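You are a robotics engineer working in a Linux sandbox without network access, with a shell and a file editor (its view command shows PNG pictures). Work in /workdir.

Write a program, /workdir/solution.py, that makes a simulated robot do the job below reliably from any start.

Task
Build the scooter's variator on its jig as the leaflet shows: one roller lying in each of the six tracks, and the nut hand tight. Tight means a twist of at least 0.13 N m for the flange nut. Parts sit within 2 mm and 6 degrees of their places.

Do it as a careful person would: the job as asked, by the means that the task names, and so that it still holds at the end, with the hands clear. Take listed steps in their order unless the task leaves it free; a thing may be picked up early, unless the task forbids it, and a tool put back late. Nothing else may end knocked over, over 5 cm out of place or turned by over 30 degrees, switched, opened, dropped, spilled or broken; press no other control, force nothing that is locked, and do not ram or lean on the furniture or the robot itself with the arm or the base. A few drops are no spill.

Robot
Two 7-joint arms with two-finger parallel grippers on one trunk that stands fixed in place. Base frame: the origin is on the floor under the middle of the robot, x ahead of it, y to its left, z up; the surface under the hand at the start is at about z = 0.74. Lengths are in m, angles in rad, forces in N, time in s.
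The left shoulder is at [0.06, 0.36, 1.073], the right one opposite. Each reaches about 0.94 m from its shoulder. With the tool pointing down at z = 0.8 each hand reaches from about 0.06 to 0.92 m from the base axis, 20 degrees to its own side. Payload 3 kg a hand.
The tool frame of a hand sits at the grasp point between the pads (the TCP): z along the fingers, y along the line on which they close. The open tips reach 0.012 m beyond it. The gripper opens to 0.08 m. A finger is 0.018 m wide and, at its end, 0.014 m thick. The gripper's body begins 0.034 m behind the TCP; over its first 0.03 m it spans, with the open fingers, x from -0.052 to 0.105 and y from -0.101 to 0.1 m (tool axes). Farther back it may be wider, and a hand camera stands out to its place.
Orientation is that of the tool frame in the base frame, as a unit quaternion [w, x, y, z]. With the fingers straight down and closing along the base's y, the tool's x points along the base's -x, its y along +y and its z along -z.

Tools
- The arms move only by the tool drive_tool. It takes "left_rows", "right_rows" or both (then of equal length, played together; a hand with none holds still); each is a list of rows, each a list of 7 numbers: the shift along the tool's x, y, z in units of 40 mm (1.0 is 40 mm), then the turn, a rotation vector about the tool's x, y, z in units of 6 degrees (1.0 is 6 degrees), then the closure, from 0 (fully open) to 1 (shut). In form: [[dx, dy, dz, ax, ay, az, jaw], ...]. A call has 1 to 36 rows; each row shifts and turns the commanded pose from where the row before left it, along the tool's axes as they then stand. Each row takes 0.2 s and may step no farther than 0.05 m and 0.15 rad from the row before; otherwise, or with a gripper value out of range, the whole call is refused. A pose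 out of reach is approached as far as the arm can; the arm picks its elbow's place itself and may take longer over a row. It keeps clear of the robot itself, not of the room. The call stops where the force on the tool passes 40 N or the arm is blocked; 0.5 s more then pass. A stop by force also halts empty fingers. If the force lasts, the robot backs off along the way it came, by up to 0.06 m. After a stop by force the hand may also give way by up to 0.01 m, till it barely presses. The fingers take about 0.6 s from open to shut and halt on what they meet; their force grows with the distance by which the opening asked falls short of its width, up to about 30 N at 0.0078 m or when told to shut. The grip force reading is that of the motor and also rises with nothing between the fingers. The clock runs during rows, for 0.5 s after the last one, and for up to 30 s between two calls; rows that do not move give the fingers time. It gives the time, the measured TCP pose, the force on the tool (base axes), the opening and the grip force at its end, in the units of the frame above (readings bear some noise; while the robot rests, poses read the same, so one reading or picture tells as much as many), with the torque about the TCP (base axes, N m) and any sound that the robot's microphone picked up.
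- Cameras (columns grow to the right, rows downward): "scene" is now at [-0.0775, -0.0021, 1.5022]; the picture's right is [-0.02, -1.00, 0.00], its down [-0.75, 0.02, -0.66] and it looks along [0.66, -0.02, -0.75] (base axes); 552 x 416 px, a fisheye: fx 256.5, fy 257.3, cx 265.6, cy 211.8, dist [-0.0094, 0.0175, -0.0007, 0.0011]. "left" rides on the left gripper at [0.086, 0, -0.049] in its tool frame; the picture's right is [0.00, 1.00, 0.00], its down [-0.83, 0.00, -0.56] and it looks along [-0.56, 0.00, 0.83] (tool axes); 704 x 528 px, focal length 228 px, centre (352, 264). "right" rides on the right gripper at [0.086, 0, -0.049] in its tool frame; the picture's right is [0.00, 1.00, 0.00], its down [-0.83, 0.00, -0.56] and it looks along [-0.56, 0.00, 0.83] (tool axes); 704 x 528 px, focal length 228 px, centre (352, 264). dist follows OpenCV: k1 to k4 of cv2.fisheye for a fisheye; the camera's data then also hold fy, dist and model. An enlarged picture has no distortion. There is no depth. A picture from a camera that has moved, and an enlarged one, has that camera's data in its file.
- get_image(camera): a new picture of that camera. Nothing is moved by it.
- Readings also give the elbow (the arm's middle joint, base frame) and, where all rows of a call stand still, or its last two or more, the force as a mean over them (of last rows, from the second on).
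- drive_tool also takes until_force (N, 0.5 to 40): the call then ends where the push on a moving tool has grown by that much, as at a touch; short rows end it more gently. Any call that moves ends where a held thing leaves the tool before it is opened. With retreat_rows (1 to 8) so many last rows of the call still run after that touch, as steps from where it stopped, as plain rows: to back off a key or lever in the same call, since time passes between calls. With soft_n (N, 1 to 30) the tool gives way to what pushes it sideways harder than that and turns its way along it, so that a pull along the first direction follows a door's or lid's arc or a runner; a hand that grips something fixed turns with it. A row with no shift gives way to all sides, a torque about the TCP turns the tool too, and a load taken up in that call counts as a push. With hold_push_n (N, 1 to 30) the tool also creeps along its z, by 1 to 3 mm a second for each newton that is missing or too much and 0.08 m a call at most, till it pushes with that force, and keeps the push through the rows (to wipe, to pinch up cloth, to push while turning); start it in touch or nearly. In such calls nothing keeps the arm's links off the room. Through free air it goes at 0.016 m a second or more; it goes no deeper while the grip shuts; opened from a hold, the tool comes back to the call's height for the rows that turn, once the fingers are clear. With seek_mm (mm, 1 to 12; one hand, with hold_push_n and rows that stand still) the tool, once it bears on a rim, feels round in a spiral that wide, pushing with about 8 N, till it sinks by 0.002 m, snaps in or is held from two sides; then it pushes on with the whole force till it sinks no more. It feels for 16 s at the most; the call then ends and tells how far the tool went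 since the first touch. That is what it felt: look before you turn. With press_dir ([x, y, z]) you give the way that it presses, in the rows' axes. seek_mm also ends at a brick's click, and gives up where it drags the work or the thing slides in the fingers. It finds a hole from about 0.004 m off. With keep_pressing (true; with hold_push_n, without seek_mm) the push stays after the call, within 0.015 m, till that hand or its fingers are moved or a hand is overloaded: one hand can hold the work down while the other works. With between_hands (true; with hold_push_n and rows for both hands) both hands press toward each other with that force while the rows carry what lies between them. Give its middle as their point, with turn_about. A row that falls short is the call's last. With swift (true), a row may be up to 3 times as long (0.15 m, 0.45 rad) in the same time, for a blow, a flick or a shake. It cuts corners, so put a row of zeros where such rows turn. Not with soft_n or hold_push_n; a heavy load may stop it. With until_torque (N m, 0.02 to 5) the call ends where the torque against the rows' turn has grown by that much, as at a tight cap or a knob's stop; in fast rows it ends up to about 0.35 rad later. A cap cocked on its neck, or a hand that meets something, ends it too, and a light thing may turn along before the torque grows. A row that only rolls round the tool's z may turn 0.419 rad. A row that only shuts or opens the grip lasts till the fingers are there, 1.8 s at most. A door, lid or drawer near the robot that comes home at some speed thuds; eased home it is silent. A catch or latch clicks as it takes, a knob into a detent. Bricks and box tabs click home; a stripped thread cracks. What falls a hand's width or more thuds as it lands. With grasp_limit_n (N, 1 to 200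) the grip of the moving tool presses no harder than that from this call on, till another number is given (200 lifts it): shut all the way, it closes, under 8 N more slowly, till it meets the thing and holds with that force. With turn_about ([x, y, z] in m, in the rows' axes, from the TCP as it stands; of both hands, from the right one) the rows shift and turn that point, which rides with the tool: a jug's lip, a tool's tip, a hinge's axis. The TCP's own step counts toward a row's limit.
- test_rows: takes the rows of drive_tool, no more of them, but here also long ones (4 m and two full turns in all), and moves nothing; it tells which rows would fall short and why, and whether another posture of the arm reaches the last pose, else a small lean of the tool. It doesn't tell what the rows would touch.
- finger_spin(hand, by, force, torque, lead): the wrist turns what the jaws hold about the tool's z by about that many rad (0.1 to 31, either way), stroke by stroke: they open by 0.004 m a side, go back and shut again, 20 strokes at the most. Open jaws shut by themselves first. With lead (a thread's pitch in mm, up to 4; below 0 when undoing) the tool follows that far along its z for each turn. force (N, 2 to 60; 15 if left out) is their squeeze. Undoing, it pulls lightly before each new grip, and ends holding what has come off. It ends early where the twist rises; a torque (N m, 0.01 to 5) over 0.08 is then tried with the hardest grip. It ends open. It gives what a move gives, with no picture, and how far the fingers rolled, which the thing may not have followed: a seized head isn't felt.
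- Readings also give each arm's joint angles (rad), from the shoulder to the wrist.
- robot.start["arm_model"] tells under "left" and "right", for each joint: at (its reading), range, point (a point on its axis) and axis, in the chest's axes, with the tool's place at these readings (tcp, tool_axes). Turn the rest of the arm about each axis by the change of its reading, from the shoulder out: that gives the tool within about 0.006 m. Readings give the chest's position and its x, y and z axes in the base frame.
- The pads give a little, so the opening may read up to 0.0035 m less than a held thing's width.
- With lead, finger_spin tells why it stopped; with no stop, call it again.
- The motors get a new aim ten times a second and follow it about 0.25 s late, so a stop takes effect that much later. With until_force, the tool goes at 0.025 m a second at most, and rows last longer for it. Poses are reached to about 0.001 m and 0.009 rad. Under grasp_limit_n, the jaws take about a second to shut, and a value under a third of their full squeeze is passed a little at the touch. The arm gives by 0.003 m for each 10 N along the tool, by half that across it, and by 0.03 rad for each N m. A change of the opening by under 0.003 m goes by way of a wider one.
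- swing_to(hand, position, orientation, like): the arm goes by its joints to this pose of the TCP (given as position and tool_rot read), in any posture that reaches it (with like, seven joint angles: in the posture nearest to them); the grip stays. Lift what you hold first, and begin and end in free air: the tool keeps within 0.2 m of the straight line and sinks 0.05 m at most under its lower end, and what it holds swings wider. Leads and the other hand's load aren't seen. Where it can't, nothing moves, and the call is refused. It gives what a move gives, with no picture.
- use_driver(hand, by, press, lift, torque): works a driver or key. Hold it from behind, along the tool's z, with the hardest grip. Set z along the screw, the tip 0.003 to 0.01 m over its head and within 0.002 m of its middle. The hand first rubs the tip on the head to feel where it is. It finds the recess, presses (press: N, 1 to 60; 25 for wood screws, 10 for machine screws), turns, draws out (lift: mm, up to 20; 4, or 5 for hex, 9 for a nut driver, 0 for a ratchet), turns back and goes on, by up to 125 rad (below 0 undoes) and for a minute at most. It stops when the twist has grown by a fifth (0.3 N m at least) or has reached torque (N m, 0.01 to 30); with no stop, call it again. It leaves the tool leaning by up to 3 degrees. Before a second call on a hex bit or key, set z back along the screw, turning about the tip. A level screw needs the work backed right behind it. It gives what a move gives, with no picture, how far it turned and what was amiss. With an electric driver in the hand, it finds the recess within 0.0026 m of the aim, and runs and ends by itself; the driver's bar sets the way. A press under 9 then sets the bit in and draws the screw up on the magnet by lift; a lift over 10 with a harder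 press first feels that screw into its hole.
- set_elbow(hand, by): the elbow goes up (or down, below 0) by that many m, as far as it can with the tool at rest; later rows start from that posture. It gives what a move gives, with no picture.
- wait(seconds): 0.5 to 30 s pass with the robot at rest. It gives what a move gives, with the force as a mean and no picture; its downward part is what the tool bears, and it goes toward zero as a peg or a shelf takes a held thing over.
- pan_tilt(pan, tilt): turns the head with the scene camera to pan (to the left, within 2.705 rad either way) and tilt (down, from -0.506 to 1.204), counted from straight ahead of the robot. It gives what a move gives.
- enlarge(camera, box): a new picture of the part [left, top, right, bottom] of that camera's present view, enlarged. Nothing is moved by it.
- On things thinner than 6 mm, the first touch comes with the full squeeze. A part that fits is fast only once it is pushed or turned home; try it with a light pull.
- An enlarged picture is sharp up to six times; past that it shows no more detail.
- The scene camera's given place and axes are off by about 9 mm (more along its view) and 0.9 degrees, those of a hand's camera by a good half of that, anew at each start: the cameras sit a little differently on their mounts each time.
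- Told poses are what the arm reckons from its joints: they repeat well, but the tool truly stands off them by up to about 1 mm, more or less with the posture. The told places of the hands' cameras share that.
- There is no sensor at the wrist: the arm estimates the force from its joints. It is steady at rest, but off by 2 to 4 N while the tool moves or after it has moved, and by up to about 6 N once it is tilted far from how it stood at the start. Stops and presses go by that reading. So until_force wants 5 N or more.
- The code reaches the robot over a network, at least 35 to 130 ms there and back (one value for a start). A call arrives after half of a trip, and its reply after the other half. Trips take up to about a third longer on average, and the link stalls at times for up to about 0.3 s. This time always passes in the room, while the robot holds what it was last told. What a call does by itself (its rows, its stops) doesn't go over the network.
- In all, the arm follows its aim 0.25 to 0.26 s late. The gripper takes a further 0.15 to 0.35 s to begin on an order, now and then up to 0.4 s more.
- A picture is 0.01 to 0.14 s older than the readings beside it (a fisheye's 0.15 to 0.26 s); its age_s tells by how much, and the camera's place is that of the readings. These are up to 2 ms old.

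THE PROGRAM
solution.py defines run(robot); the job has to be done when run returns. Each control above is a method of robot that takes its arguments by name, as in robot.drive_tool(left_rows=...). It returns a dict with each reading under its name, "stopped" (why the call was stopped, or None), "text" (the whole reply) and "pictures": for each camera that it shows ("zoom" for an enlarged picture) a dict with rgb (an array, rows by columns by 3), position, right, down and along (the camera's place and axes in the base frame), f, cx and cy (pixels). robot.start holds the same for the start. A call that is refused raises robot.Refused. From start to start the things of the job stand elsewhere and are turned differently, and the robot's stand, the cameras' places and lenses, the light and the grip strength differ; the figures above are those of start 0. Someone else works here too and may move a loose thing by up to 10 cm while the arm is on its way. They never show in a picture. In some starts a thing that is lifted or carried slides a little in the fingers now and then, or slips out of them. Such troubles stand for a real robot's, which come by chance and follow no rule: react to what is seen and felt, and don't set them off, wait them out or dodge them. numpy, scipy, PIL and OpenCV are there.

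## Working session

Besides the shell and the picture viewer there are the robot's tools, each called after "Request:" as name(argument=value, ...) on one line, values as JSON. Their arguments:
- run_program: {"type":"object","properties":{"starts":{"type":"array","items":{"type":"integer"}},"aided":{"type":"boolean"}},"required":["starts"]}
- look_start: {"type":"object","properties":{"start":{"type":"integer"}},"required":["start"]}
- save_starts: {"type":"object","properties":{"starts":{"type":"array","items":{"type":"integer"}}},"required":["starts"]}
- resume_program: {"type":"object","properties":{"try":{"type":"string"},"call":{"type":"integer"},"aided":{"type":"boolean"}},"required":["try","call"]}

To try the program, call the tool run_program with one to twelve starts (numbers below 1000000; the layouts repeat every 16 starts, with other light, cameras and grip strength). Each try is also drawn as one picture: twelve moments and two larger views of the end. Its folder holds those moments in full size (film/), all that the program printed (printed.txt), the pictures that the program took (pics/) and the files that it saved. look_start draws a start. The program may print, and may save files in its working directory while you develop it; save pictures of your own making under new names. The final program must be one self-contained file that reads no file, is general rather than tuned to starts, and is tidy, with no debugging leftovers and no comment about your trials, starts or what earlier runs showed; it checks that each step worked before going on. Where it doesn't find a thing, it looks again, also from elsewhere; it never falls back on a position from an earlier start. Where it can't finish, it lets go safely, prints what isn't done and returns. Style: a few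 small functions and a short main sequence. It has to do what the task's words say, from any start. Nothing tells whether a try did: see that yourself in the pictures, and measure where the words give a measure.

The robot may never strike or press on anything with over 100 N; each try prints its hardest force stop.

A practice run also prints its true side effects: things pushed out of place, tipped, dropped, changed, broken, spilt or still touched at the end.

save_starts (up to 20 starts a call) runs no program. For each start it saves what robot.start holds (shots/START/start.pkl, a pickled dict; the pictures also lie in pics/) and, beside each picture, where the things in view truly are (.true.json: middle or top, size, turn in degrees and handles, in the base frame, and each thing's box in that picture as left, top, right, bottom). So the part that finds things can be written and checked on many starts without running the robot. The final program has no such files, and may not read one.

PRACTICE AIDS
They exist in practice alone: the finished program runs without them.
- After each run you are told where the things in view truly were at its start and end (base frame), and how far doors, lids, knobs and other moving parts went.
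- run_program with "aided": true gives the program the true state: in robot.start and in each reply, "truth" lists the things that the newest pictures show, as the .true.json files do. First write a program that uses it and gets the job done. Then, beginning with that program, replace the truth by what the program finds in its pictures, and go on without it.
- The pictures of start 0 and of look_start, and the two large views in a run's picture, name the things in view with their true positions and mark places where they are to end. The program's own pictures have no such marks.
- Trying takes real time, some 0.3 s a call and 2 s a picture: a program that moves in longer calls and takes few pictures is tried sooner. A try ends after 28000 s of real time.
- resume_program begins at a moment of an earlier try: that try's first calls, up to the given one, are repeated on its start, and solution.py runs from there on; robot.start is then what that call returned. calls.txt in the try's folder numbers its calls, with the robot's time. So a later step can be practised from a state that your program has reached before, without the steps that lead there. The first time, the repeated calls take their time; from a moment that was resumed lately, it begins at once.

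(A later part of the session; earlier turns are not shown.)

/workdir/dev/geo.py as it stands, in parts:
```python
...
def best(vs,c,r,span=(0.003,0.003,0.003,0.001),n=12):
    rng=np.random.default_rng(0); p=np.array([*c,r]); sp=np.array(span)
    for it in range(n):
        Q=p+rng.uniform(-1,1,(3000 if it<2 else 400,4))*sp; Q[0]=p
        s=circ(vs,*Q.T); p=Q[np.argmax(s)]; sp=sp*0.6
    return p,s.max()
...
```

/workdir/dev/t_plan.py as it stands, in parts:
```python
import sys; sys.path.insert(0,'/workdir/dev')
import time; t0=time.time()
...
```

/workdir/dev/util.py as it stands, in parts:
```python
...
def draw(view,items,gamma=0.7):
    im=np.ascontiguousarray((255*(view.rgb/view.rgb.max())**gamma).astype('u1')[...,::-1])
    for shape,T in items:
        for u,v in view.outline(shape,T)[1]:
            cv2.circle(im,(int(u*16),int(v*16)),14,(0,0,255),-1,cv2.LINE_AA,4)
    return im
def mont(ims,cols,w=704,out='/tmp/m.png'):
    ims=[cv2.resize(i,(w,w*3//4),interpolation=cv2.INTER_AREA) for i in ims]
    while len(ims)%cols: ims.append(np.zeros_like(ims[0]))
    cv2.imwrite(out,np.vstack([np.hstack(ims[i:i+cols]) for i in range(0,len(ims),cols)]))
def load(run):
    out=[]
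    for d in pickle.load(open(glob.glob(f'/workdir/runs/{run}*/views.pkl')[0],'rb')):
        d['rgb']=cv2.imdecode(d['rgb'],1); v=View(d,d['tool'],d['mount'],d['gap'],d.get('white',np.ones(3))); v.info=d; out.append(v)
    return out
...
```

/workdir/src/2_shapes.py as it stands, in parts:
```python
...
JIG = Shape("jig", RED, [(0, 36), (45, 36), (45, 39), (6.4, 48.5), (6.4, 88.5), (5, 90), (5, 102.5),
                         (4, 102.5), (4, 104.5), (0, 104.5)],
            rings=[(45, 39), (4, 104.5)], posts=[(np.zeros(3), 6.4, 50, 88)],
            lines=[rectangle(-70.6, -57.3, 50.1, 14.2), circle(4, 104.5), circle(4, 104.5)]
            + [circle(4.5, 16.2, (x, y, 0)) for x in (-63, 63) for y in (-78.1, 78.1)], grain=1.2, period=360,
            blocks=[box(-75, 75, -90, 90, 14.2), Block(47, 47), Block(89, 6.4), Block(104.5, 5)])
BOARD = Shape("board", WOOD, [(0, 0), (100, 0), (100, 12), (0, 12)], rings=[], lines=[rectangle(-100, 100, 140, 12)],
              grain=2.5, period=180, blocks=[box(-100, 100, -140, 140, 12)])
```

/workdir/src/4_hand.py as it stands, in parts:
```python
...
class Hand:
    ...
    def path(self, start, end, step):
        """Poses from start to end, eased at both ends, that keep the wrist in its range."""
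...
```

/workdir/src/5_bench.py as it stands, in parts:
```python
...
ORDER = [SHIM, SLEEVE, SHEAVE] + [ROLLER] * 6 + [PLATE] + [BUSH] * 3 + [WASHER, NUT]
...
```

```bash
cd /workdir; awk '$1>=566' runs/017_start15/log.txt | grep -v " fit " | cut -c1-170 | sed 's/<persist//; s/<_run//' | tail -62
```

```text
 599.4 c336      r set_gap<tighten 1 [765.   -9.5 857.8] err [-0.01 -0.08 -0.5 ] 0.5 gap 18.4 F [-1.8 -1.6  0.4] Mz -0.01 st 0.76  
 602.8 c337      r tighten<run 14 [765.1  -9.6 857. ] err [0.23 0.01 0.31] 0.8 gap 18.4 F [-1.2 -1.9  3.6] Mz -0.11 st 0.72  
 606.3 c338      r tighten<run 10 [764.7  -9.1 856.3] err [-0.17  0.51 -1.09] 0.4 gap 27.6 F [0.2 0.3 1.4] Mz -0.09 st 0.73  
 607.4 c339      r set_gap<tighten 1 [764.8  -9.4 856.2] err [ 0.03 -0.1  -0.54] 0.2 gap 18.4 F [-1.8 -0.3  0.6] Mz 0.01 st 0.74  
 610.8 c340      r tighten<run 14 [765.3  -9.7 855.3] err [ 0.43 -0.09 -1.34] 0.6 gap 18.4 F [-0.8  0.4  0.6] Mz -0.12 st 0.73  
 610.8 c341    look 115 right see_nut [764.87  -9.61 844.14] 26
 610.8 c341  nut 0.76 [ 0.2   0.03 97.38] -50.44
 614.2 c342      r tighten<run 10 [765.8  -9.6 856.6] err [ 0.93  0.01 -0.28] 0.2 gap 27.6 F [-0.1  0.6 -0.7] Mz -0.09 st 0.74  
 615.4 c343      r set_gap<tighten 1 [765.2 -10.  855.9] err [-0.23 -0.4  -0.81] 0.6 gap 18.4 F [ 0.5 -1.5  1. ] Mz -0.07 st 0.72  
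 618.8 c344      r tighten<run 14 [764.8  -9.3 855.2] err [-0.07  0.31 -0.93] 0.4 gap 18.4 F [ 1.2 -0.7  0.6] Mz -0.09 st 0.72  
 621.7 c345      r tighten<run 10 [764.7  -9.9 854.4] err [-0.17 -0.29 -1.73] 0.4 gap 27.6 F [-1.7  0.8  0.3] Mz -0.02 st 0.73  
 622.9 c346      r set_gap<tighten 1 [765.   -9.7 854.7] err [ 0.23  0.08 -0.39] 0.1 gap 18.4 F [ 1.7  2.  -0.3] Mz -0.12 st 0.73  
 626.3 c347      r tighten<run 14 [764.8  -9.4 854. ] err [-0.07  0.21 -1.38] 0.2 gap 18.4 F [ 0.1  0.6 -0.1] Mz -0.11 st 0.72  
 629.3 c348      r tighten<run 10 [764.2  -8.8 855.1] err [-0.67  0.81 -0.28] 0.1 gap 27.6 F [ 0.5 -0.3  0.3] Mz -0.07 st 0.72  
 630.5 c349      r set_gap<tighten 1 [765.   -9.8 855.2] err [ 0.53 -0.68 -0.01] 0.1 gap 18.4 F [-1.5 -2.7  0. ] Mz -0.03 st 0.73  
 633.9 c350      r tighten<run 14 [764.8  -9.4 854.5] err [-0.07  0.21 -0.13] 0.4 gap 18.4 F [1.8 1.8 3.2] Mz -0.16 st 0.72  
 633.9 c351    look 116 right see_nut [764.87  -9.61 842.13] 26
 633.9 c351  nut 0.70 [ 0.07 -0.01 95.75] -50.08
 637.2 c352      r tighten<run 10 [765.1 -10.4 853.8] err [ 0.23 -0.79 -1.45] 0.3 gap 27.6 F [ 0.6 -1.9 -0.3] Mz -0.09 st 0.72  
 638.4 c353      r set_gap<tighten 1 [765.5 -10.  853.9] err [ 0.49  0.08 -0.48] 0.2 gap 18.4 F [ 0.4 -0.7  0.1] Mz -0.23 st 0.73  
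 641.8 c354      r tighten<run 14 [764.4  -9.  853.4] err [-0.47  0.61 -1.1 ] 0.5 gap 18.4 F [-1.4  0.8  1. ] Mz -0.20 st 0.73  
 644.7 c355      r tighten<run 10 [764.4  -9.1 853.2] err [-0.47  0.51 -1.3 ] 0.4 gap 27.6 F [ 0.1  0.2 -1.2] Mz -0.12 st 0.73  
 645.7 c356      r set_gap<tighten 1 [764.7  -9.4 853.3] err [ 0.11 -0.1  -0.42] 0.1 gap 18.4 F [-0.1  0.2  0.1] Mz -0.13 st 0.73  
 649.1 c357      r tighten<run 14 [765.2  -9.7 852.8] err [ 0.33 -0.09 -0.95] 0.4 gap 18.4 F [ 0.6 -1.9  0.4] Mz -0.10 st 0.73  
 652.2 c358      r tighten<run 10 [764.8  -9.8 853.2] err [-0.07 -0.19 -0.55] 0.2 gap 27.6 F [ 1.3 -0.5  1.1] Mz -0.04 st 0.73  
 653.4 c359      r set_gap<tighten 1 [765.3  -9.8 853.5] err [ 0.47 -0.08  0.08] 0.7 gap 18.4 F [0.8 1.  0.5] Mz -0.15 st 0.74  
 656.8 c360      r tighten<run 14 [764.8  -9.2 853. ] err [-0.07  0.41  0.  ] 0.9 gap 18.4 F [-3.7  0.   2.7] Mz -0.01 st 0.73  
 656.8 c361    look 117 right see_nut [764.87  -9.61 840.49] 26
 656.8 c361  nut 0.66 [ 0.1   0.05 93.81] -50.68
 660.3 c362      r tighten<run 10 [765.1  -9.4 851.9] err [ 0.23  0.21 -1.41] 0.3 gap 28.5 F [ 1.1 -0.5 -1.5] Mz -0.16 st 0.72  
 661.5 c363      r set_gap<tighten 1 [765.1  -9.7 852.1] err [ 0.09 -0.22 -0.36] 0.3 gap 18.4 F [1.8 0.1 1.3] Mz -0.25 st 0.71  
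 664.9 c364      r tighten<run 14 [764.9  -9.3 851.5] err [ 0.03  0.31 -1.06] 0.9 gap 18.4 F [2.7 2.2 1.5] Mz -0.12 st 0.75  
 667.8 c365      r tighten<run 10 [765.3 -10.  851. ] err [ 0.43 -0.39 -1.56] 0.2 gap 27.6 F [ 0.2 -0.3 -0.5] Mz -0.03 st 0.74  
 669.0 c366      r set_gap<tighten 1 [765.3 -10.  851.3] err [ 0.17 -0.16 -0.32] 0.2 gap 18.4 F [ 0.6  2.4 -0.1] Mz -0.02 st 0.74  
 670.2 c367      r tighten<run 3 [765.1 -10.1 851.2] err [ 0.23 -0.49 -1.26] 0.5 gap 18.4 F [-1.6 -2.4  1.1] Mz -0.14 st 0.73  
 672.2 c368      r tighten<run 3 [764.9 -10.1 851.1] err [ 0.03 -0.49 -1.25] 0.4 gap 18.4 F [-0.7  1.9 -1.8] Mz -0.20 st 0.73  
 673.4 c369      r tighten<run 3 [764.5 -10.  851. ] err [-0.37 -0.39 -1.24] 0.6 gap 18.4 F [ 1.   0.8 -4.1] Mz -0.07 st 0.73  
 674.5 c370      r tighten<run 3 [764.3  -9.8 850.9] err [-0.57 -0.19 -1.24] 0.4 gap 18.4 F [ 0.5 -0.6 -1.9] Mz -0.15 st 0.72  
 676.5 c371      r tighten<run 3 [764.3  -9.6 850.9] err [-0.57  0.01 -1.13] 0.7 gap 18.4 F [-0.9  1.5 -1.6] Mz -0.10 st 0.74  
 677.9 c372      r tighten<run 3 [764.6  -9.4 850.7] err [-0.27  0.21 -1.22] 0.6 gap 18.4 F [-1.2  0.5 -2.1] Mz -0.20 st 0.74  
 679.0 c373      r tighten<run 3 [764.7  -9.2 850.7] err [-0.17  0.41 -1.12] 0.6 gap 18.4 F [-0.2 -0.6 -3.5] Mz -0.03 st 0.73  
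 680.0 c374      r tighten<run 2 [764.7  -9.2 850.6] err [-0.17  0.41 -1.19] 0.4 gap 18.4 F [ 0.9 -1.7 -2.8] Mz -0.08 st 0.73  
 684.0 c375      r tighten<run 10 [765.3  -9.  851.2] err [ 0.43  0.61 -0.59] 0.4 gap 27.6 F [-0.2  0.9  0.1] Mz -0.10 st 0.74  
 685.2 c376      r set_gap<tighten 1 [764.8  -9.3 851.2] err [-0.33 -0.06 -0.24] 0.2 gap 18.4 F [-1.1  0.9  0.7] Mz -0.16 st 0.74  
 686.4 c377      r tighten<run 3 [764.9  -9.3 851.1] err [ 0.03  0.31 -0.59] 0.5 gap 18.4 F [ 1.2 -0.5  0.8] Mz -0.01 st 0.74  
 687.5 c378      r tighten<run 3 [765.   -9.2 851. ] err [ 0.13  0.41 -0.58] 0.3 gap 18.4 F [0.7 0.6 0.5] Mz -0.02 st 0.75  
 688.7 c379      r tighten<run 3 [765.1  -9.3 850.9] err [ 0.23  0.31 -0.58] 0.3 gap 18.4 F [ 0.8 -1.1  0.1] Mz -0.19 st 0.75  
 689.9 c380      r tighten<run 3 [765.2  -9.4 850.9] err [ 0.33  0.21 -0.47] 0.7 gap 18.4 F [3.3 2.5 0.4] Mz -0.32 st 0.74  
 691.1 c381      r tighten<run 3 [765.2  -9.5 850.8] err [ 0.33  0.11 -0.47] 0.7 gap 18.4 F [4.6 0.8 0.7] Mz -0.12 st 0.74  
 692.3 c382      r tighten<run 3 [765.1  -9.7 850.8] err [ 0.23 -0.09 -0.36] 0.3 gap 18.4 F [2.9 0.1 1.1] Mz -0.11 st 0.73  
 693.5 c383      r tighten<run 3 [765.   -9.7 850.7] err [ 0.13 -0.09 -0.35] 0.4 gap 18.4 F [ 2.4 -0.1  0. ] Mz -0.12 st 0.72  
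 694.5 c384      r tighten<run 2 [765.   -9.7 850.7] err [ 0.13 -0.09 -0.33] 0.4 gap 18.4 F [ 6.5  0.7 -0.1] Mz -0.14 st 0.73  
 694.5 c385    look 118 right see_nut [764.87  -9.61 838.53] 26
 694.5 c385  nut 0.78 [ 0.07 -0.08 91.84] -50.36
 697.4 c386      r tighten<run 10 [765.1  -9.7 850.7] err [ 0.23 -0.09 -0.64] 0.3 gap 27.6 F [1.3 0.7 0.2] Mz -0.12 st 0.75  
 698.4 c387      r set_gap<tighten 1 [764.7  -9.4 850.8] err [-0.31  0.26 -0.16] 0.1 gap 18.4 F [-1.7  1.7  0.1] Mz -0.13 st 0.74  
 699.6 c388      r tighten<run 3 [764.8  -9.4 850.7] err [-0.07  0.21 -0.53] 0.3 gap 18.4 F [ 2.7  0.  -0.8] Mz 0.04 st 0.72  
 700.8 c389      r tighten<run 3 [764.9  -9.3 850.7] err [ 0.03  0.31 -0.43] 0.3 gap 18.8 F [-1.1  0.3  0. ] Mz 0.21 st 0.72  
 702.0 c390      r tighten<run 3 [764.6  -9.9 850.6] err [-0.27 -0.29 -0.43] 0.4 gap 21.1 F [ 3.2 -1.2  0. ] Mz -0.18 st 0.72  
 703.5 c391      r set_gap<let_go<tighten 1 [764.5  -9.7 850.8] err [-0.37 -0.09 -0.23] 0.4 gap 28.1 F [ 0.6 -0.6  1.6] Mz -0.09 st 0.71  
 705.0 c392      r move<let_go<tighten 5 [764.4  -9.6 895.2] err [-0.47  0.01 -0.83] 0.4 gap 28.1 F [ 1.7 -0.9 -0.1] Mz -0.28 st 0.72  
 710.1 c393      r travel<park<run 22 [ 398.4 -479.2  998.7] err [-1.6  0.8 -1.3] 0.4 gap 28.1 F [-0.9 -1.9  0.1] Mz -0.02 st 0.74  
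```

```bash
cd /workdir; export OMP_NUM_THREADS=1; cat > dev/show.py <<'E'
import sys; sys.path.insert(0,'/workdir/dev')
from util import *
names={s.name:s for s in ORDER+[JIG,BOARD]}
run=sys.argv[1]; V=load(run); ims=[]
for a in sys.argv[2:]:
    plain=a.endswith('p'); v=V[int(a.rstrip('p'))]; best={}
    for n,s,T in v.info['fits']:
        if s>best.get(n,(0,))[0]: best[n]=(s,T)
    im=draw(v,[] if plain else [(names[n],T) for n,(s,T) in best.items()])
    cv2.putText(im,a+' '+v.info['by']+' '+' '.join('%s %.2f'%(n[-6:],s) for n,(s,T) in best.items()),(5,22),0,.7,(0,255,255),2); ims.append(im)
n=len(ims); mont(ims,1 if n==1 else 2 if n<=4 else 3 if n<=9 else 4,704 if n<=4 else 520 if n<=9 else 400)
E
python3 dev/show.py 017_start15 94p 95 99p 100p 103p 104p
```

```text
(no output)
```

View /tmp/m.png

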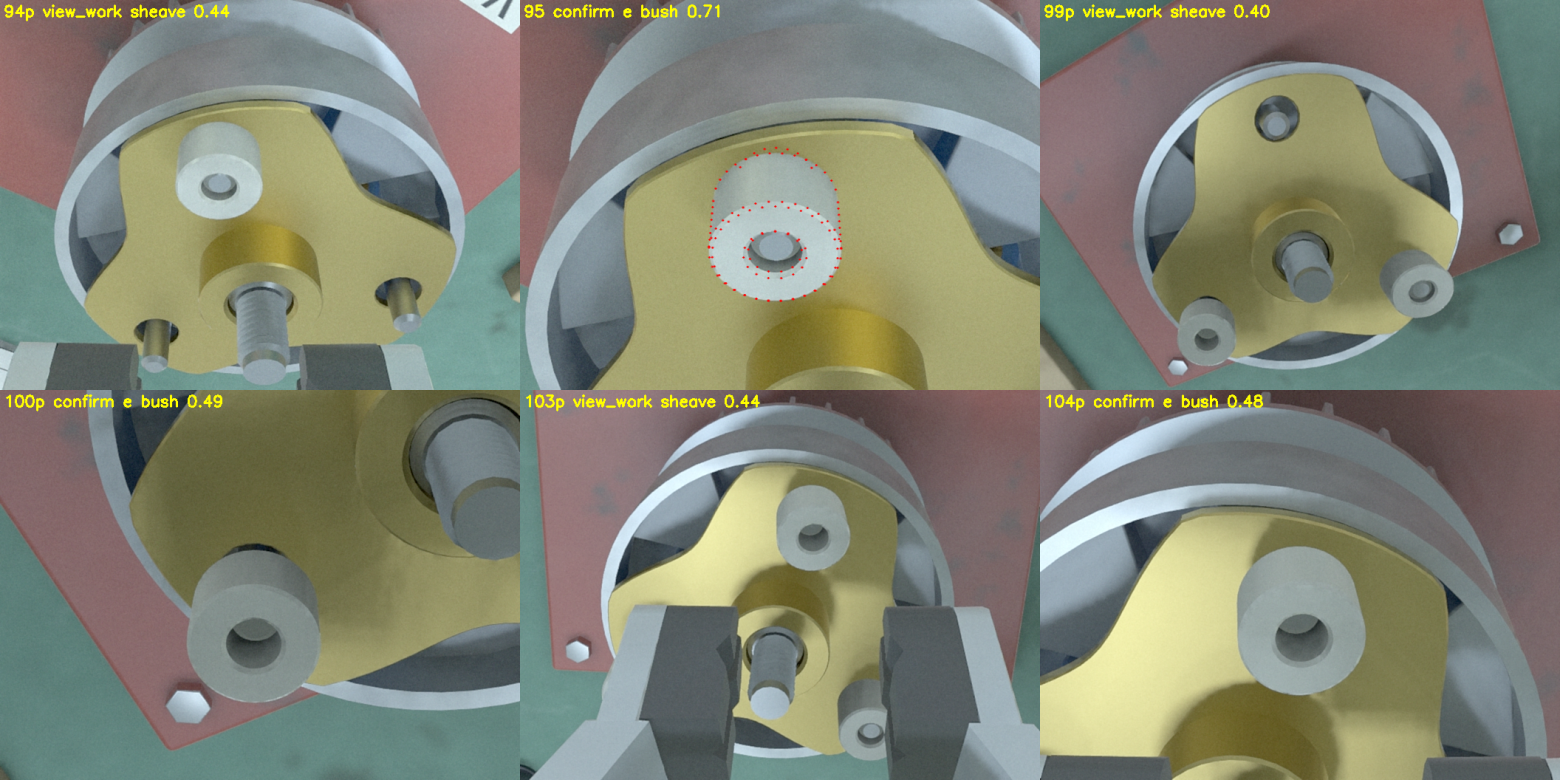

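```bash
cd /workdir; for r in 017_start2 017_start0; do echo == $r; grep -E "c[0-9]+ +(confirm|PRINT|TURNED|mount|inspect NOT|fit refit|  fit refit|  fit regard)|STOP" runs/$r/log.txt | grep -v "fit confirm" | grep -v "fit regard" | cut -c1-190; done
```

```text
== 017_start2
  50.4 c31   mount [ 0.94  2.87 -4.  ] [-0.28 -0.08 -0.35] jig [765.11 -60.98 740.74] ax[0. 0. 1.] yaw -0.1 [0.26 0.1  0.12 0.37 0.08 0.19]
  97.1 c58   mount [1.95 3.75 1.49] [-0.03  0.56  0.43] jig [764.87 -59.84 740.53] ax[0. 0. 1.] yaw -0.1 [0.06 0.1  0.05 0.1  0.08 0.08]
 139.8 c86   confirm dark shim 0.49 [-0.4   0.31 -0.83] [ 0.11 -0.1  -0.24]
 162.5 c94       l travel<carry<lower 38 [750.8 -30.8 886.6] err [-9.94 29.13 12.2 ] 11.4 gap 0.0 F [1.4 0.6 1.2] Mz 0.08 st 0.00 STOP stopped in row 34 (left hand): the held thing left the 
 162.5 c94   PRINT Trying again: the left hand was stopped: stopped in row 34 (left hand): the held thing left the tool; the commanded pose is now the measured one.
 189.8 c103  inspect NOT FOUND
 198.0 c106  inspect NOT FOUND
 234.8 c119      l feel<lower<fit_on_shaft 14 [765.1 -51.7 844.8] err [ 0.32  0.06 30.45] 0.3 gap 18.6 F [1.8 2.  2.2] Mz -0.21 st 0.57 STOP stopped in row 9 (left hand): the force on the to
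 239.7 c123      l feel<lower<fit_on_shaft 14 [765.  -51.8 844.9] err [ 0.21 -0.04 30.53] 0.4 gap 18.6 F [ 1.2  2.5 -0.8] Mz -0.27 st 0.57 STOP stopped in row 8 (left hand): the force on the
 244.8 c127      l feel<lower<fit_on_shaft 14 [765.1 -51.2 844.3] err [-0.72  0.56 29.99] 0.2 gap 18.6 F [-0.1  3.   0.1] Mz -0.10 st 0.57 STOP stopped in row 8 (left hand): the force on the
 253.8 c135  confirm steel sleeve 0.56 [ 0.06  0.6  -0.34] [-0.44  0.24 -0.12]
 282.6 c150  confirm sliding sheave 0.76 [ 0.67 -0.28  0.08] [-0.04 -0.1   0.16]
 308.5 c162    fit refit 69 sliding sheave 0.65 [765.72 -61.19 789.47] ax[-0.  0.  1.] yaw 107.0
 323.1 c172    fit refit 70 sliding sheave 0.81 [765.8  -61.19 789.55] ax[0. 0. 1.] yaw 107.0
 323.1 c173  confirm roller 0.49 [-0.29  0.05  0.76] [-0.41 -0.12 -1.31]
 346.1 c183    fit refit 74 sliding sheave 0.63 [765.97 -61.21 789.32] ax[0. 0. 1.] yaw 107.0
 352.7 c188    fit refit 75 sliding sheave 0.79 [765.8  -61.26 789.34] ax[0. 0. 1.] yaw 107.1
 352.7 c189  confirm roller 0.49 [ 0.07 -0.44  0.88] [0.04 0.21 0.82]
 368.4 c199    fit refit 79 sliding sheave 0.65 [765.63 -60.93 789.56] ax[-0.  0.  1.] yaw 107.1
 375.0 c204    fit refit 80 sliding sheave 0.76 [765.63 -61.2  789.58] ax[-0.  0.  1.] yaw 107.1
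 375.0 c205  confirm roller 0.55 [-0.52 -0.13  1.04] [-0.03  0.03 -0.92]
 393.9 c215    fit refit 84 sliding sheave 0.69 [765.69 -61.13 789.49] ax[-0.  0.  1.] yaw 107.0
 398.7 c219    fit refit 85 sliding sheave 0.74 [766.1  -61.31 789.4 ] ax[-0.  0.  1.] yaw 107.0
 398.7 c220  confirm roller 0.48 [ 0.68 -0.17  0.47] [-0.2   0.18 -0.08]
 419.7 c230    fit refit 89 sliding sheave 0.70 [766.02 -61.17 789.22] ax[-0.  0.  1.] yaw 107.1
 424.6 c234    fit refit 90 sliding sheave 0.77 [765.77 -61.48 789.18] ax[0. 0. 1.] yaw 107.1
 424.6 c235  confirm roller 0.59 [0.27 0.22 1.49] [-0.07 -0.02 -0.22]
 442.7 c245    fit refit 94 sliding sheave 0.70 [765.91 -61.12 789.47] ax[0. 0. 1.] yaw 107.1
 449.1 c250    fit refit 95 sliding sheave 0.78 [765.89 -61.28 789.57] ax[0. 0. 1.] yaw 107.0
 449.1 c251  confirm roller 0.36 [-0.   -0.31  0.83] [ 0.08  0.3  -3.54]
 480.3 c265    fit refit 99 sliding sheave 0.49 [765.74 -61.36 789.49] ax[-0.  0.  1.] yaw 107.1
 480.3 c266  confirm ramp plate 0.67 [-0.53 -0.46 -0.3 ] [-0.11 -0.22 -0.05]
 505.7 c275      r travel<carry<lower 19 [ 716.8 -201.4  845.3] err [ -26.42 -115.9    -6.03] 44.0 gap 0.0 F [0.2 0.9 2.9] Mz 0.10 st 0.00 STOP stopped in row 10 (right hand): the held thing
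 505.7 c275  PRINT Trying again: the right hand was stopped: stopped in row 10 (right hand): the held thing left the tool; the commanded pose is now the measured one.
 529.4 c287      r feel<lower<fit_bush 5 [747.1 -83.9 845.7] err [ 0.52 -0.67 11.28] 0.2 gap 14.4 F [ 1.7 -0.1  2.1] Mz 0.11 st 0.00 STOP stopped in row 5 (right hand): the force on the tool
 533.2 c291      r feel<lower<fit_bush 5 [746.6 -83.3 846.4] err [ 0.31  0.1  11.72] 0.2 gap 14.4 F [0.1 1.1 0. ] Mz 0.05 st 0.00 STOP stopped in row 4 (right hand): the force on the tool ch
 537.0 c295      r feel<lower<fit_bush 5 [746.9 -83.5 846.8] err [-0.4  -0.12 12.13] 0.1 gap 14.4 F [ 0. -1.  3.] Mz 0.12 st 0.00 STOP stopped in row 4 (right hand): the force on the tool ch
 541.2 c299      r feel<lower<fit_bush 5 [745.6 -82.9 839. ] err [0.37 0.5  4.28] 0.1 gap 14.4 F [ 0.7 -0.9  3.3] Mz 0.21 st 0.00 STOP stopped in row 5 (right hand): the force on the tool ch
 545.1 c303      r feel<lower<fit_bush 5 [746.5 -82.5 846.2] err [ 0.27 -0.09 11.47] 0.2 gap 14.4 F [0.7 0.6 1.9] Mz 0.12 st 0.00 STOP stopped in row 4 (right hand): the force on the tool ch
 552.2 c310    fit refit 109 sliding sheave 0.44 [765.45 -61.12 789.31] ax[-0.  0.  1.] yaw 108.5
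 552.2 c311  confirm guide bush 0.69 [-0.16 -0.83  0.25] [ 0.13 -0.04 -0.29]
 576.7 c324    fit refit 113 sliding sheave 0.44 [765.34 -60.99 789.39] ax[-0.  0.  1.] yaw 109.1
 576.7 c325  confirm guide bush 0.77 [ 0.26 -0.56  1.04] [ 0.07  0.13 -0.33]
 615.3 c343    fit refit 120 sliding sheave 0.44 [765.17 -61.12 789.18] ax[0. 0. 1.] yaw 108.9
 615.3 c344  confirm guide bush 0.73 [ 0.45 -0.19  0.8 ] [-0.07  0.09 -0.06]
 633.5 c351    fit refit 122 sliding sheave 0.41 [765.43 -60.09 789.21] ax[-0.  0.  1.] yaw 63.6
 633.5 c351  TURNED -47.00 now 63.58
 657.2 c364    fit refit 125 sliding sheave 0.43 [765.24 -60.14 789.26] ax[-0.  0.  1.] yaw 63.4
 657.2 c365  confirm bright washer 0.57 [-0.4  -0.35 -0.22] [-0.3  -0.    0.39]
 681.5 c376      l feel<lower<fit_on_shaft 3 [768.6 -62.7 863.3] err [-0.06 -0.01  1.42] 0.2 gap 17.9 F [-1.2  0.8  1.1] Mz 0.08 st 0.78 STOP stopped in row 3 (left hand): the force on the t
 684.4 c379    fit refit 129 sliding sheave 0.41 [765.29 -60.05 789.37] ax[-0.  0.  1.] yaw 63.6
 684.4 c380  confirm flange nut 0.71 [0.14 0.13 0.57] [-0.03  0.02  0.08]
 813.6 c442      r tighten<persist<run 3 [765.3 -60.6 847.6] err [ 0.19  0.38 -0.53] 6.1 gap 18.5 F [-0.4  0.6  2.1] Mz 0.32 st 0.34 STOP stopped in row 3 (right hand): the torque grew by th
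== 017_start0
  50.4 c34   PRINT Trying again: the right camera does not see the jig well.
  96.7 c66   mount [-3.23  3.02 -7.02] [ 0.25  0.18 -0.09] jig [714.73 -10.09 740.09] ax[0. 0. 1.] yaw 0.2 [0.1  0.09 0.09 0.14 0.09 0.12]
 141.2 c93   mount [ -4.47   1.72 -10.92] [ 0.26 -0.17 -0.57] jig [714.49  -9.27 739.51] ax[0. 0. 1.] yaw 0.1 [0.11 0.12 0.16 0.18 0.14 0.18]
 179.4 c120  confirm dark shim 0.48 [ 0.42 -0.56 -0.75] [-0.11  0.16  0.71]
 203.2 c134  confirm steel sleeve 0.58 [-0.06 -0.15 -0.09] [-0.13 -0.13  1.08]
 224.4 c148  confirm sliding sheave 0.78 [0.21 0.08 0.16] [ 0.11  0.12 -0.04]
 246.5 c159    fit refit 78 sliding sheave 0.67 [715.32  -9.05 789.35] ax[ 0. -0.  1.] yaw -102.7
 254.6 c165    fit refit 79 sliding sheave 0.83 [714.85  -9.49 789.34] ax[0. 0. 1.] yaw -102.8
 254.6 c166  confirm roller 0.44 [-0.06 -0.36  0.04] [0.06 0.06 1.76]
 280.9 c176    fit refit 83 sliding sheave 0.71 [714.88  -9.6  789.23] ax[0. 0. 1.] yaw -102.8
 285.6 c180    fit refit 84 sliding sheave 0.78 [714.94  -9.57 789.14] ax[ 0. -0.  1.] yaw -102.7
 285.6 c181  confirm roller 0.52 [-0.27  0.16  0.87] [-0.02  0.01 -0.74]
 304.2 c191    fit refit 88 sliding sheave 0.68 [714.72  -9.2  789.51] ax[ 0. -0.  1.] yaw -102.7
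 313.7 c198    fit refit 89 sliding sheave 0.76 [714.78  -9.28 789.32] ax[0. 0. 1.] yaw -102.8
 313.7 c199  confirm roller 0.39 [0.29 0.04 6.45] [ 0.11 -0.35 -1.3 ]
 330.5 c209    fit refit 93 sliding sheave 0.64 [714.66  -9.04 789.52] ax[ 0. -0.  1.] yaw -102.8
 338.7 c215    fit refit 94 sliding sheave 0.78 [714.61  -9.39 789.55] ax[ 0. -0.  1.] yaw -102.8
 338.7 c216  confirm roller 0.55 [ 0.09 -0.59  0.56] [-0.03  0.08  0.88]
 366.9 c228    fit refit 98 sliding sheave 0.65 [714.88  -9.79 789.39] ax[ 0. -0.  1.] yaw -102.9
 373.1 c233    fit refit 99 sliding sheave 0.70 [714.68  -9.6  789.5 ] ax[ 0. -0.  1.] yaw -102.9
 373.1 c234  confirm roller 0.20 [-0.46  0.45  5.95] [0.02 0.02 4.16]
 394.8 c245    fit refit 103 sliding sheave 0.73 [715.31  -9.65 789.5 ] ax[ 0. -0.  1.] yaw -102.7
 409.0 c255    fit refit 104 sliding sheave 0.79 [715.03  -9.69 789.63] ax[ 0. -0.  1.] yaw -102.7
 409.0 c256  confirm roller 0.30 [-0.19 -0.81  6.99] [ 0.17 -0.04 -1.82]
 434.9 c270    fit refit 108 sliding sheave 0.47 [714.89  -9.71 789.56] ax[ 0. -0.  1.] yaw -103.0
 434.9 c271  confirm ramp plate 0.45 [-0.11 -0.39  3.09] [ 1.38 -1.04 -0.86]
 462.2 c282      r feel<lower<fit_bush 5 [708.3 -42.6 847. ] err [ 0.9  -0.62 11.31] 0.4 gap 13.8 F [-0.4  0.3  1. ] Mz -0.07 st 0.00 STOP stopped in row 5 (right hand): the force on the too
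 465.9 c286      r feel<lower<fit_bush 5 [706.9 -42.9 847.5] err [-0.17 -0.69 11.89] 0.2 gap 13.8 F [-0.4 -0.6  1.3] Mz -0.17 st 0.00 STOP stopped in row 4 (right hand): the force on the too
 469.5 c290      r feel<lower<fit_bush 5 [707.8 -42.  848.8] err [-0.16  0.33 13.26] 0.4 gap 13.8 F [0.3 0.3 2.1] Mz -0.03 st 0.00 STOP stopped in row 4 (right hand): the force on the tool c
 473.2 c294      r feel<lower<fit_bush 5 [705.8 -43.1 847. ] err [-0.07 -0.66 11.41] 0.5 gap 13.8 F [-0.1 -0.6  1. ] Mz -0.03 st 0.00 STOP stopped in row 5 (right hand): the force on the too
 476.7 c298      r feel<lower<fit_bush 5 [707.3 -41.7 848.9] err [ 0.41 -0.29 13.34] 0.2 gap 13.8 F [-0.8 -0.8  1.6] Mz 0.03 st 0.00 STOP stopped in row 4 (right hand): the force on the tool
 483.7 c305    fit refit 117 sliding sheave 0.43 [714.83  -9.99 789.35] ax[ 0. -0.  1.] yaw -103.4
 483.7 c306  confirm guide bush 0.56 [-0.63 -0.22  3.16] [-0.05 -1.2   0.22]
 497.0 c310  inspect NOT FOUND
 515.1 c320      l feel<lower<fit_bush 5 [691.2  12.6 842.4] err [ 0.39 -0.02  6.73] 0.2 gap 14.1 F [-0.5  0.8  1.9] Mz 0.10 st 0.00 STOP stopped in row 5 (left hand): the force on the tool 
 519.3 c324      l feel<lower<fit_bush 5 [690.5  12.4 841.8] err [-0.3  -0.21  6.13] 0.4 gap 14.1 F [0.3 0.2 1.2] Mz 0.07 st 0.00 STOP stopped in row 5 (left hand): the force on the tool cha
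 523.6 c328      l feel<lower<fit_bush 5 [691.8  12.8 841.1] err [0.14 0.12 5.44] 0.3 gap 13.9 F [-0.4  0.3  1.7] Mz 0.11 st 0.00 STOP stopped in row 5 (left hand): the force on the tool cha
 528.0 c332      l feel<lower<fit_bush 5 [689.5  12.6 841.4] err [ 0.88 -0.14  5.79] 0.4 gap 13.8 F [-0.2  0.2  1.3] Mz 0.06 st 0.00 STOP stopped in row 5 (left hand): the force on the tool 
 532.2 c336      l feel<lower<fit_bush 5 [689.4  13.2 841.2] err [ 0.   -0.54  5.67] 0.3 gap 13.8 F [-0.6 -0.3  1.8] Mz 0.11 st 0.00 STOP stopped in row 5 (left hand): the force on the tool 
 535.9 c340      l feel<lower<fit_bush 5 [689.7  12.2 847.3] err [ 0.39  0.44 11.82] 0.2 gap 13.8 F [-0.8  0.8 -0.2] Mz 0.11 st 0.00 STOP stopped in row 4 (left hand): the force on the tool 
 536.9 c342  PRINT Trying again: the guide bush does not go down.
 561.6 c355      r feel<lower<fit_bush 5 [689.3  13.4 851.2] err [ 0.41  0.77 16.3 ] 0.1 gap 14.2 F [-0.1 -1.3  4.3] Mz 0.19 st 0.00 STOP stopped in row 3 (right hand): the force on the tool
 565.0 c359      r feel<lower<fit_bush 5 [688.8  12.  851.4] err [-0.18 -0.64 16.56] 0.4 gap 14.2 F [-0.3 -1.   2.5] Mz -0.01 st 0.00 STOP stopped in row 3 (right hand): the force on the too
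 568.4 c363      r feel<lower<fit_bush 5 [690.3  13.1 851.3] err [ 0.33  0.45 16.45] 0.5 gap 14.2 F [ 0.4 -1.3  3.2] Mz 0.11 st 0.00 STOP stopped in row 3 (right hand): the force on the tool
 571.9 c367      r feel<lower<fit_bush 5 [688.5  12.7 851.1] err [ 0.49  0.05 16.29] 0.1 gap 14.2 F [-0.9 -2.3  3.9] Mz 0.07 st 0.00 STOP stopped in row 4 (right hand): the force on the tool
 575.3 c371      r feel<lower<fit_bush 5 [689.1  14.3 851.5] err [ 0.09  0.64 16.68] 0.1 gap 14.2 F [-1.6 -2.2  3.7] Mz 0.08 st 0.00 STOP stopped in row 3 (right hand): the force on the tool
 578.7 c375      r feel<lower<fit_bush 5 [689.6  12.  851.5] err [ 0.61  0.35 16.66] 0.4 gap 14.2 F [-0.5 -1.5  3.7] Mz 0.01 st 0.00 STOP stopped in row 3 (right hand): the force on the tool
 579.7 c377  PRINT Trying again: the guide bush does not go down.
 603.1 c383  inspect NOT FOUND
 686.7 c441  PRINT Trying again: no guide bush is to be seen.
 757.9 c501  PRINT Trying again: no guide bush is to be seen.
 827.8 c561  PRINT Trying again: no guide bush is to be seen.
 830.4 c563  PRINT Not done: a step failed again and again.
```

```bash
cd /workdir; head -30 runs/017_start7/log.txt | cut -c1-170; head -42 runs/017_start0/log.txt | grep -E "fit|look"| cut -c1-170; python3 dev/show.py 017_start7 0p 1 2p 3
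```

```text
   3.4 c1        l travel<park<find_jig 14 [ 399.5  479.7 1000.2] err [-0.5 -0.3  0.2] 0.2 gap 80.0 F [-0.2 -1.3  1.1] Mz 0.07 st 0.71  
   5.6 c2        r travel<find_jig<survey 8 [ 599.4 -100.2 1050.2] err [-0.6 -0.2  0.2] 0.2 gap 80.0 F [ 0.7 -0.7 -0.4] Mz -0.11 st 0.00  
   5.6 c3      look 0 right find_jig [ 700. -100.  740.] 500
   5.6 c4      look 1 right find_jig [665.37 -24.8  740.  ] 130
   5.6 c4      fit find_jig 1 jig 0.19 [663.89  -4.87 742.92] ax[-0.01 -0.01  1.  ] yaw -179.5
   5.6 c5      look 2 right find_jig [644.77 105.64 740.  ] 130
   5.6 c5      fit find_jig 2 jig 0.19 [625.88 103.31 739.01] ax[-0.    0.02  1.  ] yaw -90.1
   5.6 c6      look 3 right find_jig [ 931.38 -505.94  740.  ] 130
   5.6 c6      fit find_jig 3 jig 0.25 [ 932.26 -503.81  739.49] ax[0. 0. 1.] yaw 89.7
   9.3 c7        r travel<find_jig<survey 10 [ 600.1   99.5 1049.8] err [ 0.1 -0.5 -0.2] 0.2 gap 80.0 F [ 0.3 -0.9  0.7] Mz -0.16 st 0.00  
   9.3 c8      look 4 right find_jig [700. 100. 740.] 500
   9.3 c9      look 5 right find_jig [652.21  96.48 740.  ] 130
   9.3 c9      fit find_jig 5 jig 0.21 [662.25  77.81 744.79] ax[-0.02 -0.01  1.  ] yaw -179.8
   9.3 c10     look 6 right find_jig [645.71 -17.1  740.  ] 130
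   9.3 c10     fit find_jig 6 jig 0.20 [664.17   0.72 742.01] ax[-0.01  0.    1.  ] yaw -179.9
   9.3 c11     look 7 right find_jig [ 931.57 -534.39  740.  ] 130
   9.3 c11     fit find_jig 7 jig 0.20 [ 918.2  -500.62  739.11] ax[-0. -0.  1.] yaw 0.4
  14.3 c12       r travel<find_jig<survey 16 [ 599.3 -300.1 1050. ] err [-0.7 -0.1  0. ] 0.2 gap 80.0 F [ 0.4 -0.6 -0.1] Mz -0.23 st 0.00  
  14.3 c13     look 8 right find_jig [ 700. -300.  740.] 500
  14.3 c14     look 9 right find_jig [658.1  -18.79 740.  ] 130
  14.3 c14     fit find_jig 9 jig 0.29 [662.41   5.32 744.14] ax[-0.    0.01  1.  ] yaw -0.1
  14.3 c15     look 10 right find_jig [625.34  96.08 740.  ] 130
  14.3 c15     fit find_jig 10 jig 0.15 [612.93 100.5  739.57] ax[ 0.01 -0.01  1.  ] yaw -88.8
  17.9 c16       r travel<find_jig<survey 11 [ 480.  -100.  1049.9] err [ 0.   0.  -0.1] 0.1 gap 80.0 F [ 1.  -1.2  0.4] Mz -0.19 st 0.00  
  17.9 c17     look 11 right find_jig [ 580. -100.  740.] 500
  17.9 c18     look 12 right find_jig [652.6  -12.59 740.  ] 130
  17.9 c18     fit find_jig 12 jig 0.25 [657.88  14.47 749.16] ax[-0.01 -0.    1.  ] yaw 0.0
  17.9 c19     look 13 right find_jig [652.69 101.06 740.  ] 130
  17.9 c19     fit find_jig 13 jig 0.21 [666.23  82.3  734.99] ax[-0.01  0.    1.  ] yaw 0.3
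  21.1 c20       r travel<find_jig<survey 10 [ 480.4   99.7 1049.5] err [ 0.4 -0.3 -0.5] 0.0 gap 80.0 F [ 1.2 -0.7 -0.2] Mz -0.18 st 0.00  
   5.4 c3      look 0 right find_jig [ 700. -100.  740.] 500
   5.4 c4      look 1 right find_jig [718.61 -68.27 740.  ] 130
   5.4 c4      fit find_jig 1 jig 0.18 [716.03 -47.19 734.86] ax[-0.01 -0.    1.  ] yaw -1.0
   5.4 c5      look 2 right find_jig [710.49  56.75 740.  ] 130
   5.4 c5      fit find_jig 2 jig 0.19 [714.19  31.72 740.14] ax[-0. -0.  1.] yaw 0.4
   5.4 c6      look 3 right find_jig [ 973.87 -534.87  740.  ] 130
   5.4 c6      fit find_jig 3 jig 0.23 [ 971.26 -520.08  738.3 ] ax[0.01 0.01 1.  ] yaw -0.2
   9.7 c8      look 4 right find_jig [700. 100. 740.] 500
   9.7 c9      look 5 right find_jig [710.03  48.36 740.  ] 130
   9.7 c9      fit find_jig 5 jig 0.21 [689.32  39.71 746.9 ] ax[-0.01  0.02  1.  ] yaw -0.1
   9.7 c10     look 6 right find_jig [702.19 -67.97 740.  ] 130
   9.7 c10     fit find_jig 6 jig 0.19 [714.79 -51.79 739.02] ax[0. 0. 1.] yaw 0.0
   9.7 c11     look 7 right find_jig [ 972.84 -552.84  740.  ] 130
   9.7 c11     fit find_jig 7 jig 0.21 [ 984.57 -535.    739.42] ax[-0.01 -0.    1.  ] yaw 0.2
  14.9 c13     look 8 right find_jig [ 700. -300.  740.] 500
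  14.9 c14     look 9 right find_jig [726.51 -75.17 740.  ] 130
  14.9 c14     fit find_jig 9 jig 0.17 [713.99 -74.87 735.46] ax[-0.    0.01  1.  ] yaw 90.3
  14.9 c15     look 10 right find_jig [686.94  47.29 740.  ] 130
  14.9 c15     fit find_jig 10 jig 0.19 [664.    40.49 739.32] ax[0. 0. 1.] yaw -85.9
  18.7 c17     look 11 right find_jig [ 580. -100.  740.] 500
  18.7 c18     look 12 right find_jig [701.4  -39.63 740.  ] 130
  18.7 c18     fit find_jig 12 jig 0.59 [715.68  -8.12 734.33] ax[-0.  0.  1.] yaw -175.0
  21.6 c20     look 13 right find_jig [580. 100. 740.] 500
  21.6 c21     look 14 right find_jig [701.56  23.88 740.  ] 130
  21.6 c21     fit find_jig 14 jig 0.62 [717.58  -7.5  733.18] ax[-0.01  0.    1.  ] yaw -179.9
  30.8 c24     look 15 right calibrate [717.58  -7.5  760.  ] 105
  30.8 c24     fit calibrate 15 jig 0.44 [718.22 -12.21 737.37] ax[-0.01  0.01  1.  ] yaw -179.4
  30.8 c24     fit calibrate 15 jig 0.43 [718.29 -12.14 737.41] ax[-0.01  0.    1.  ] yaw -179.3
  34.5 c26     look 16 right calibrate [717.58  -7.5  760.  ] 105
  34.5 c26     fit calibrate 16 jig 0.59 [711.28 -10.26 733.45] ax[ 0. -0.  1.] yaw 180.0
  34.5 c26     fit calibrate 16 jig 0.60 [711.26 -10.26 733.43] ax[ 0. -0.  1.] yaw -180.0
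  37.9 c28     look 17 right calibrate [717.58  -7.5  760.  ] 105
  37.9 c28     fit calibrate 17 jig 0.67 [712.5   -9.13 733.21] ax[-0. -0.  1.] yaw -179.9
```

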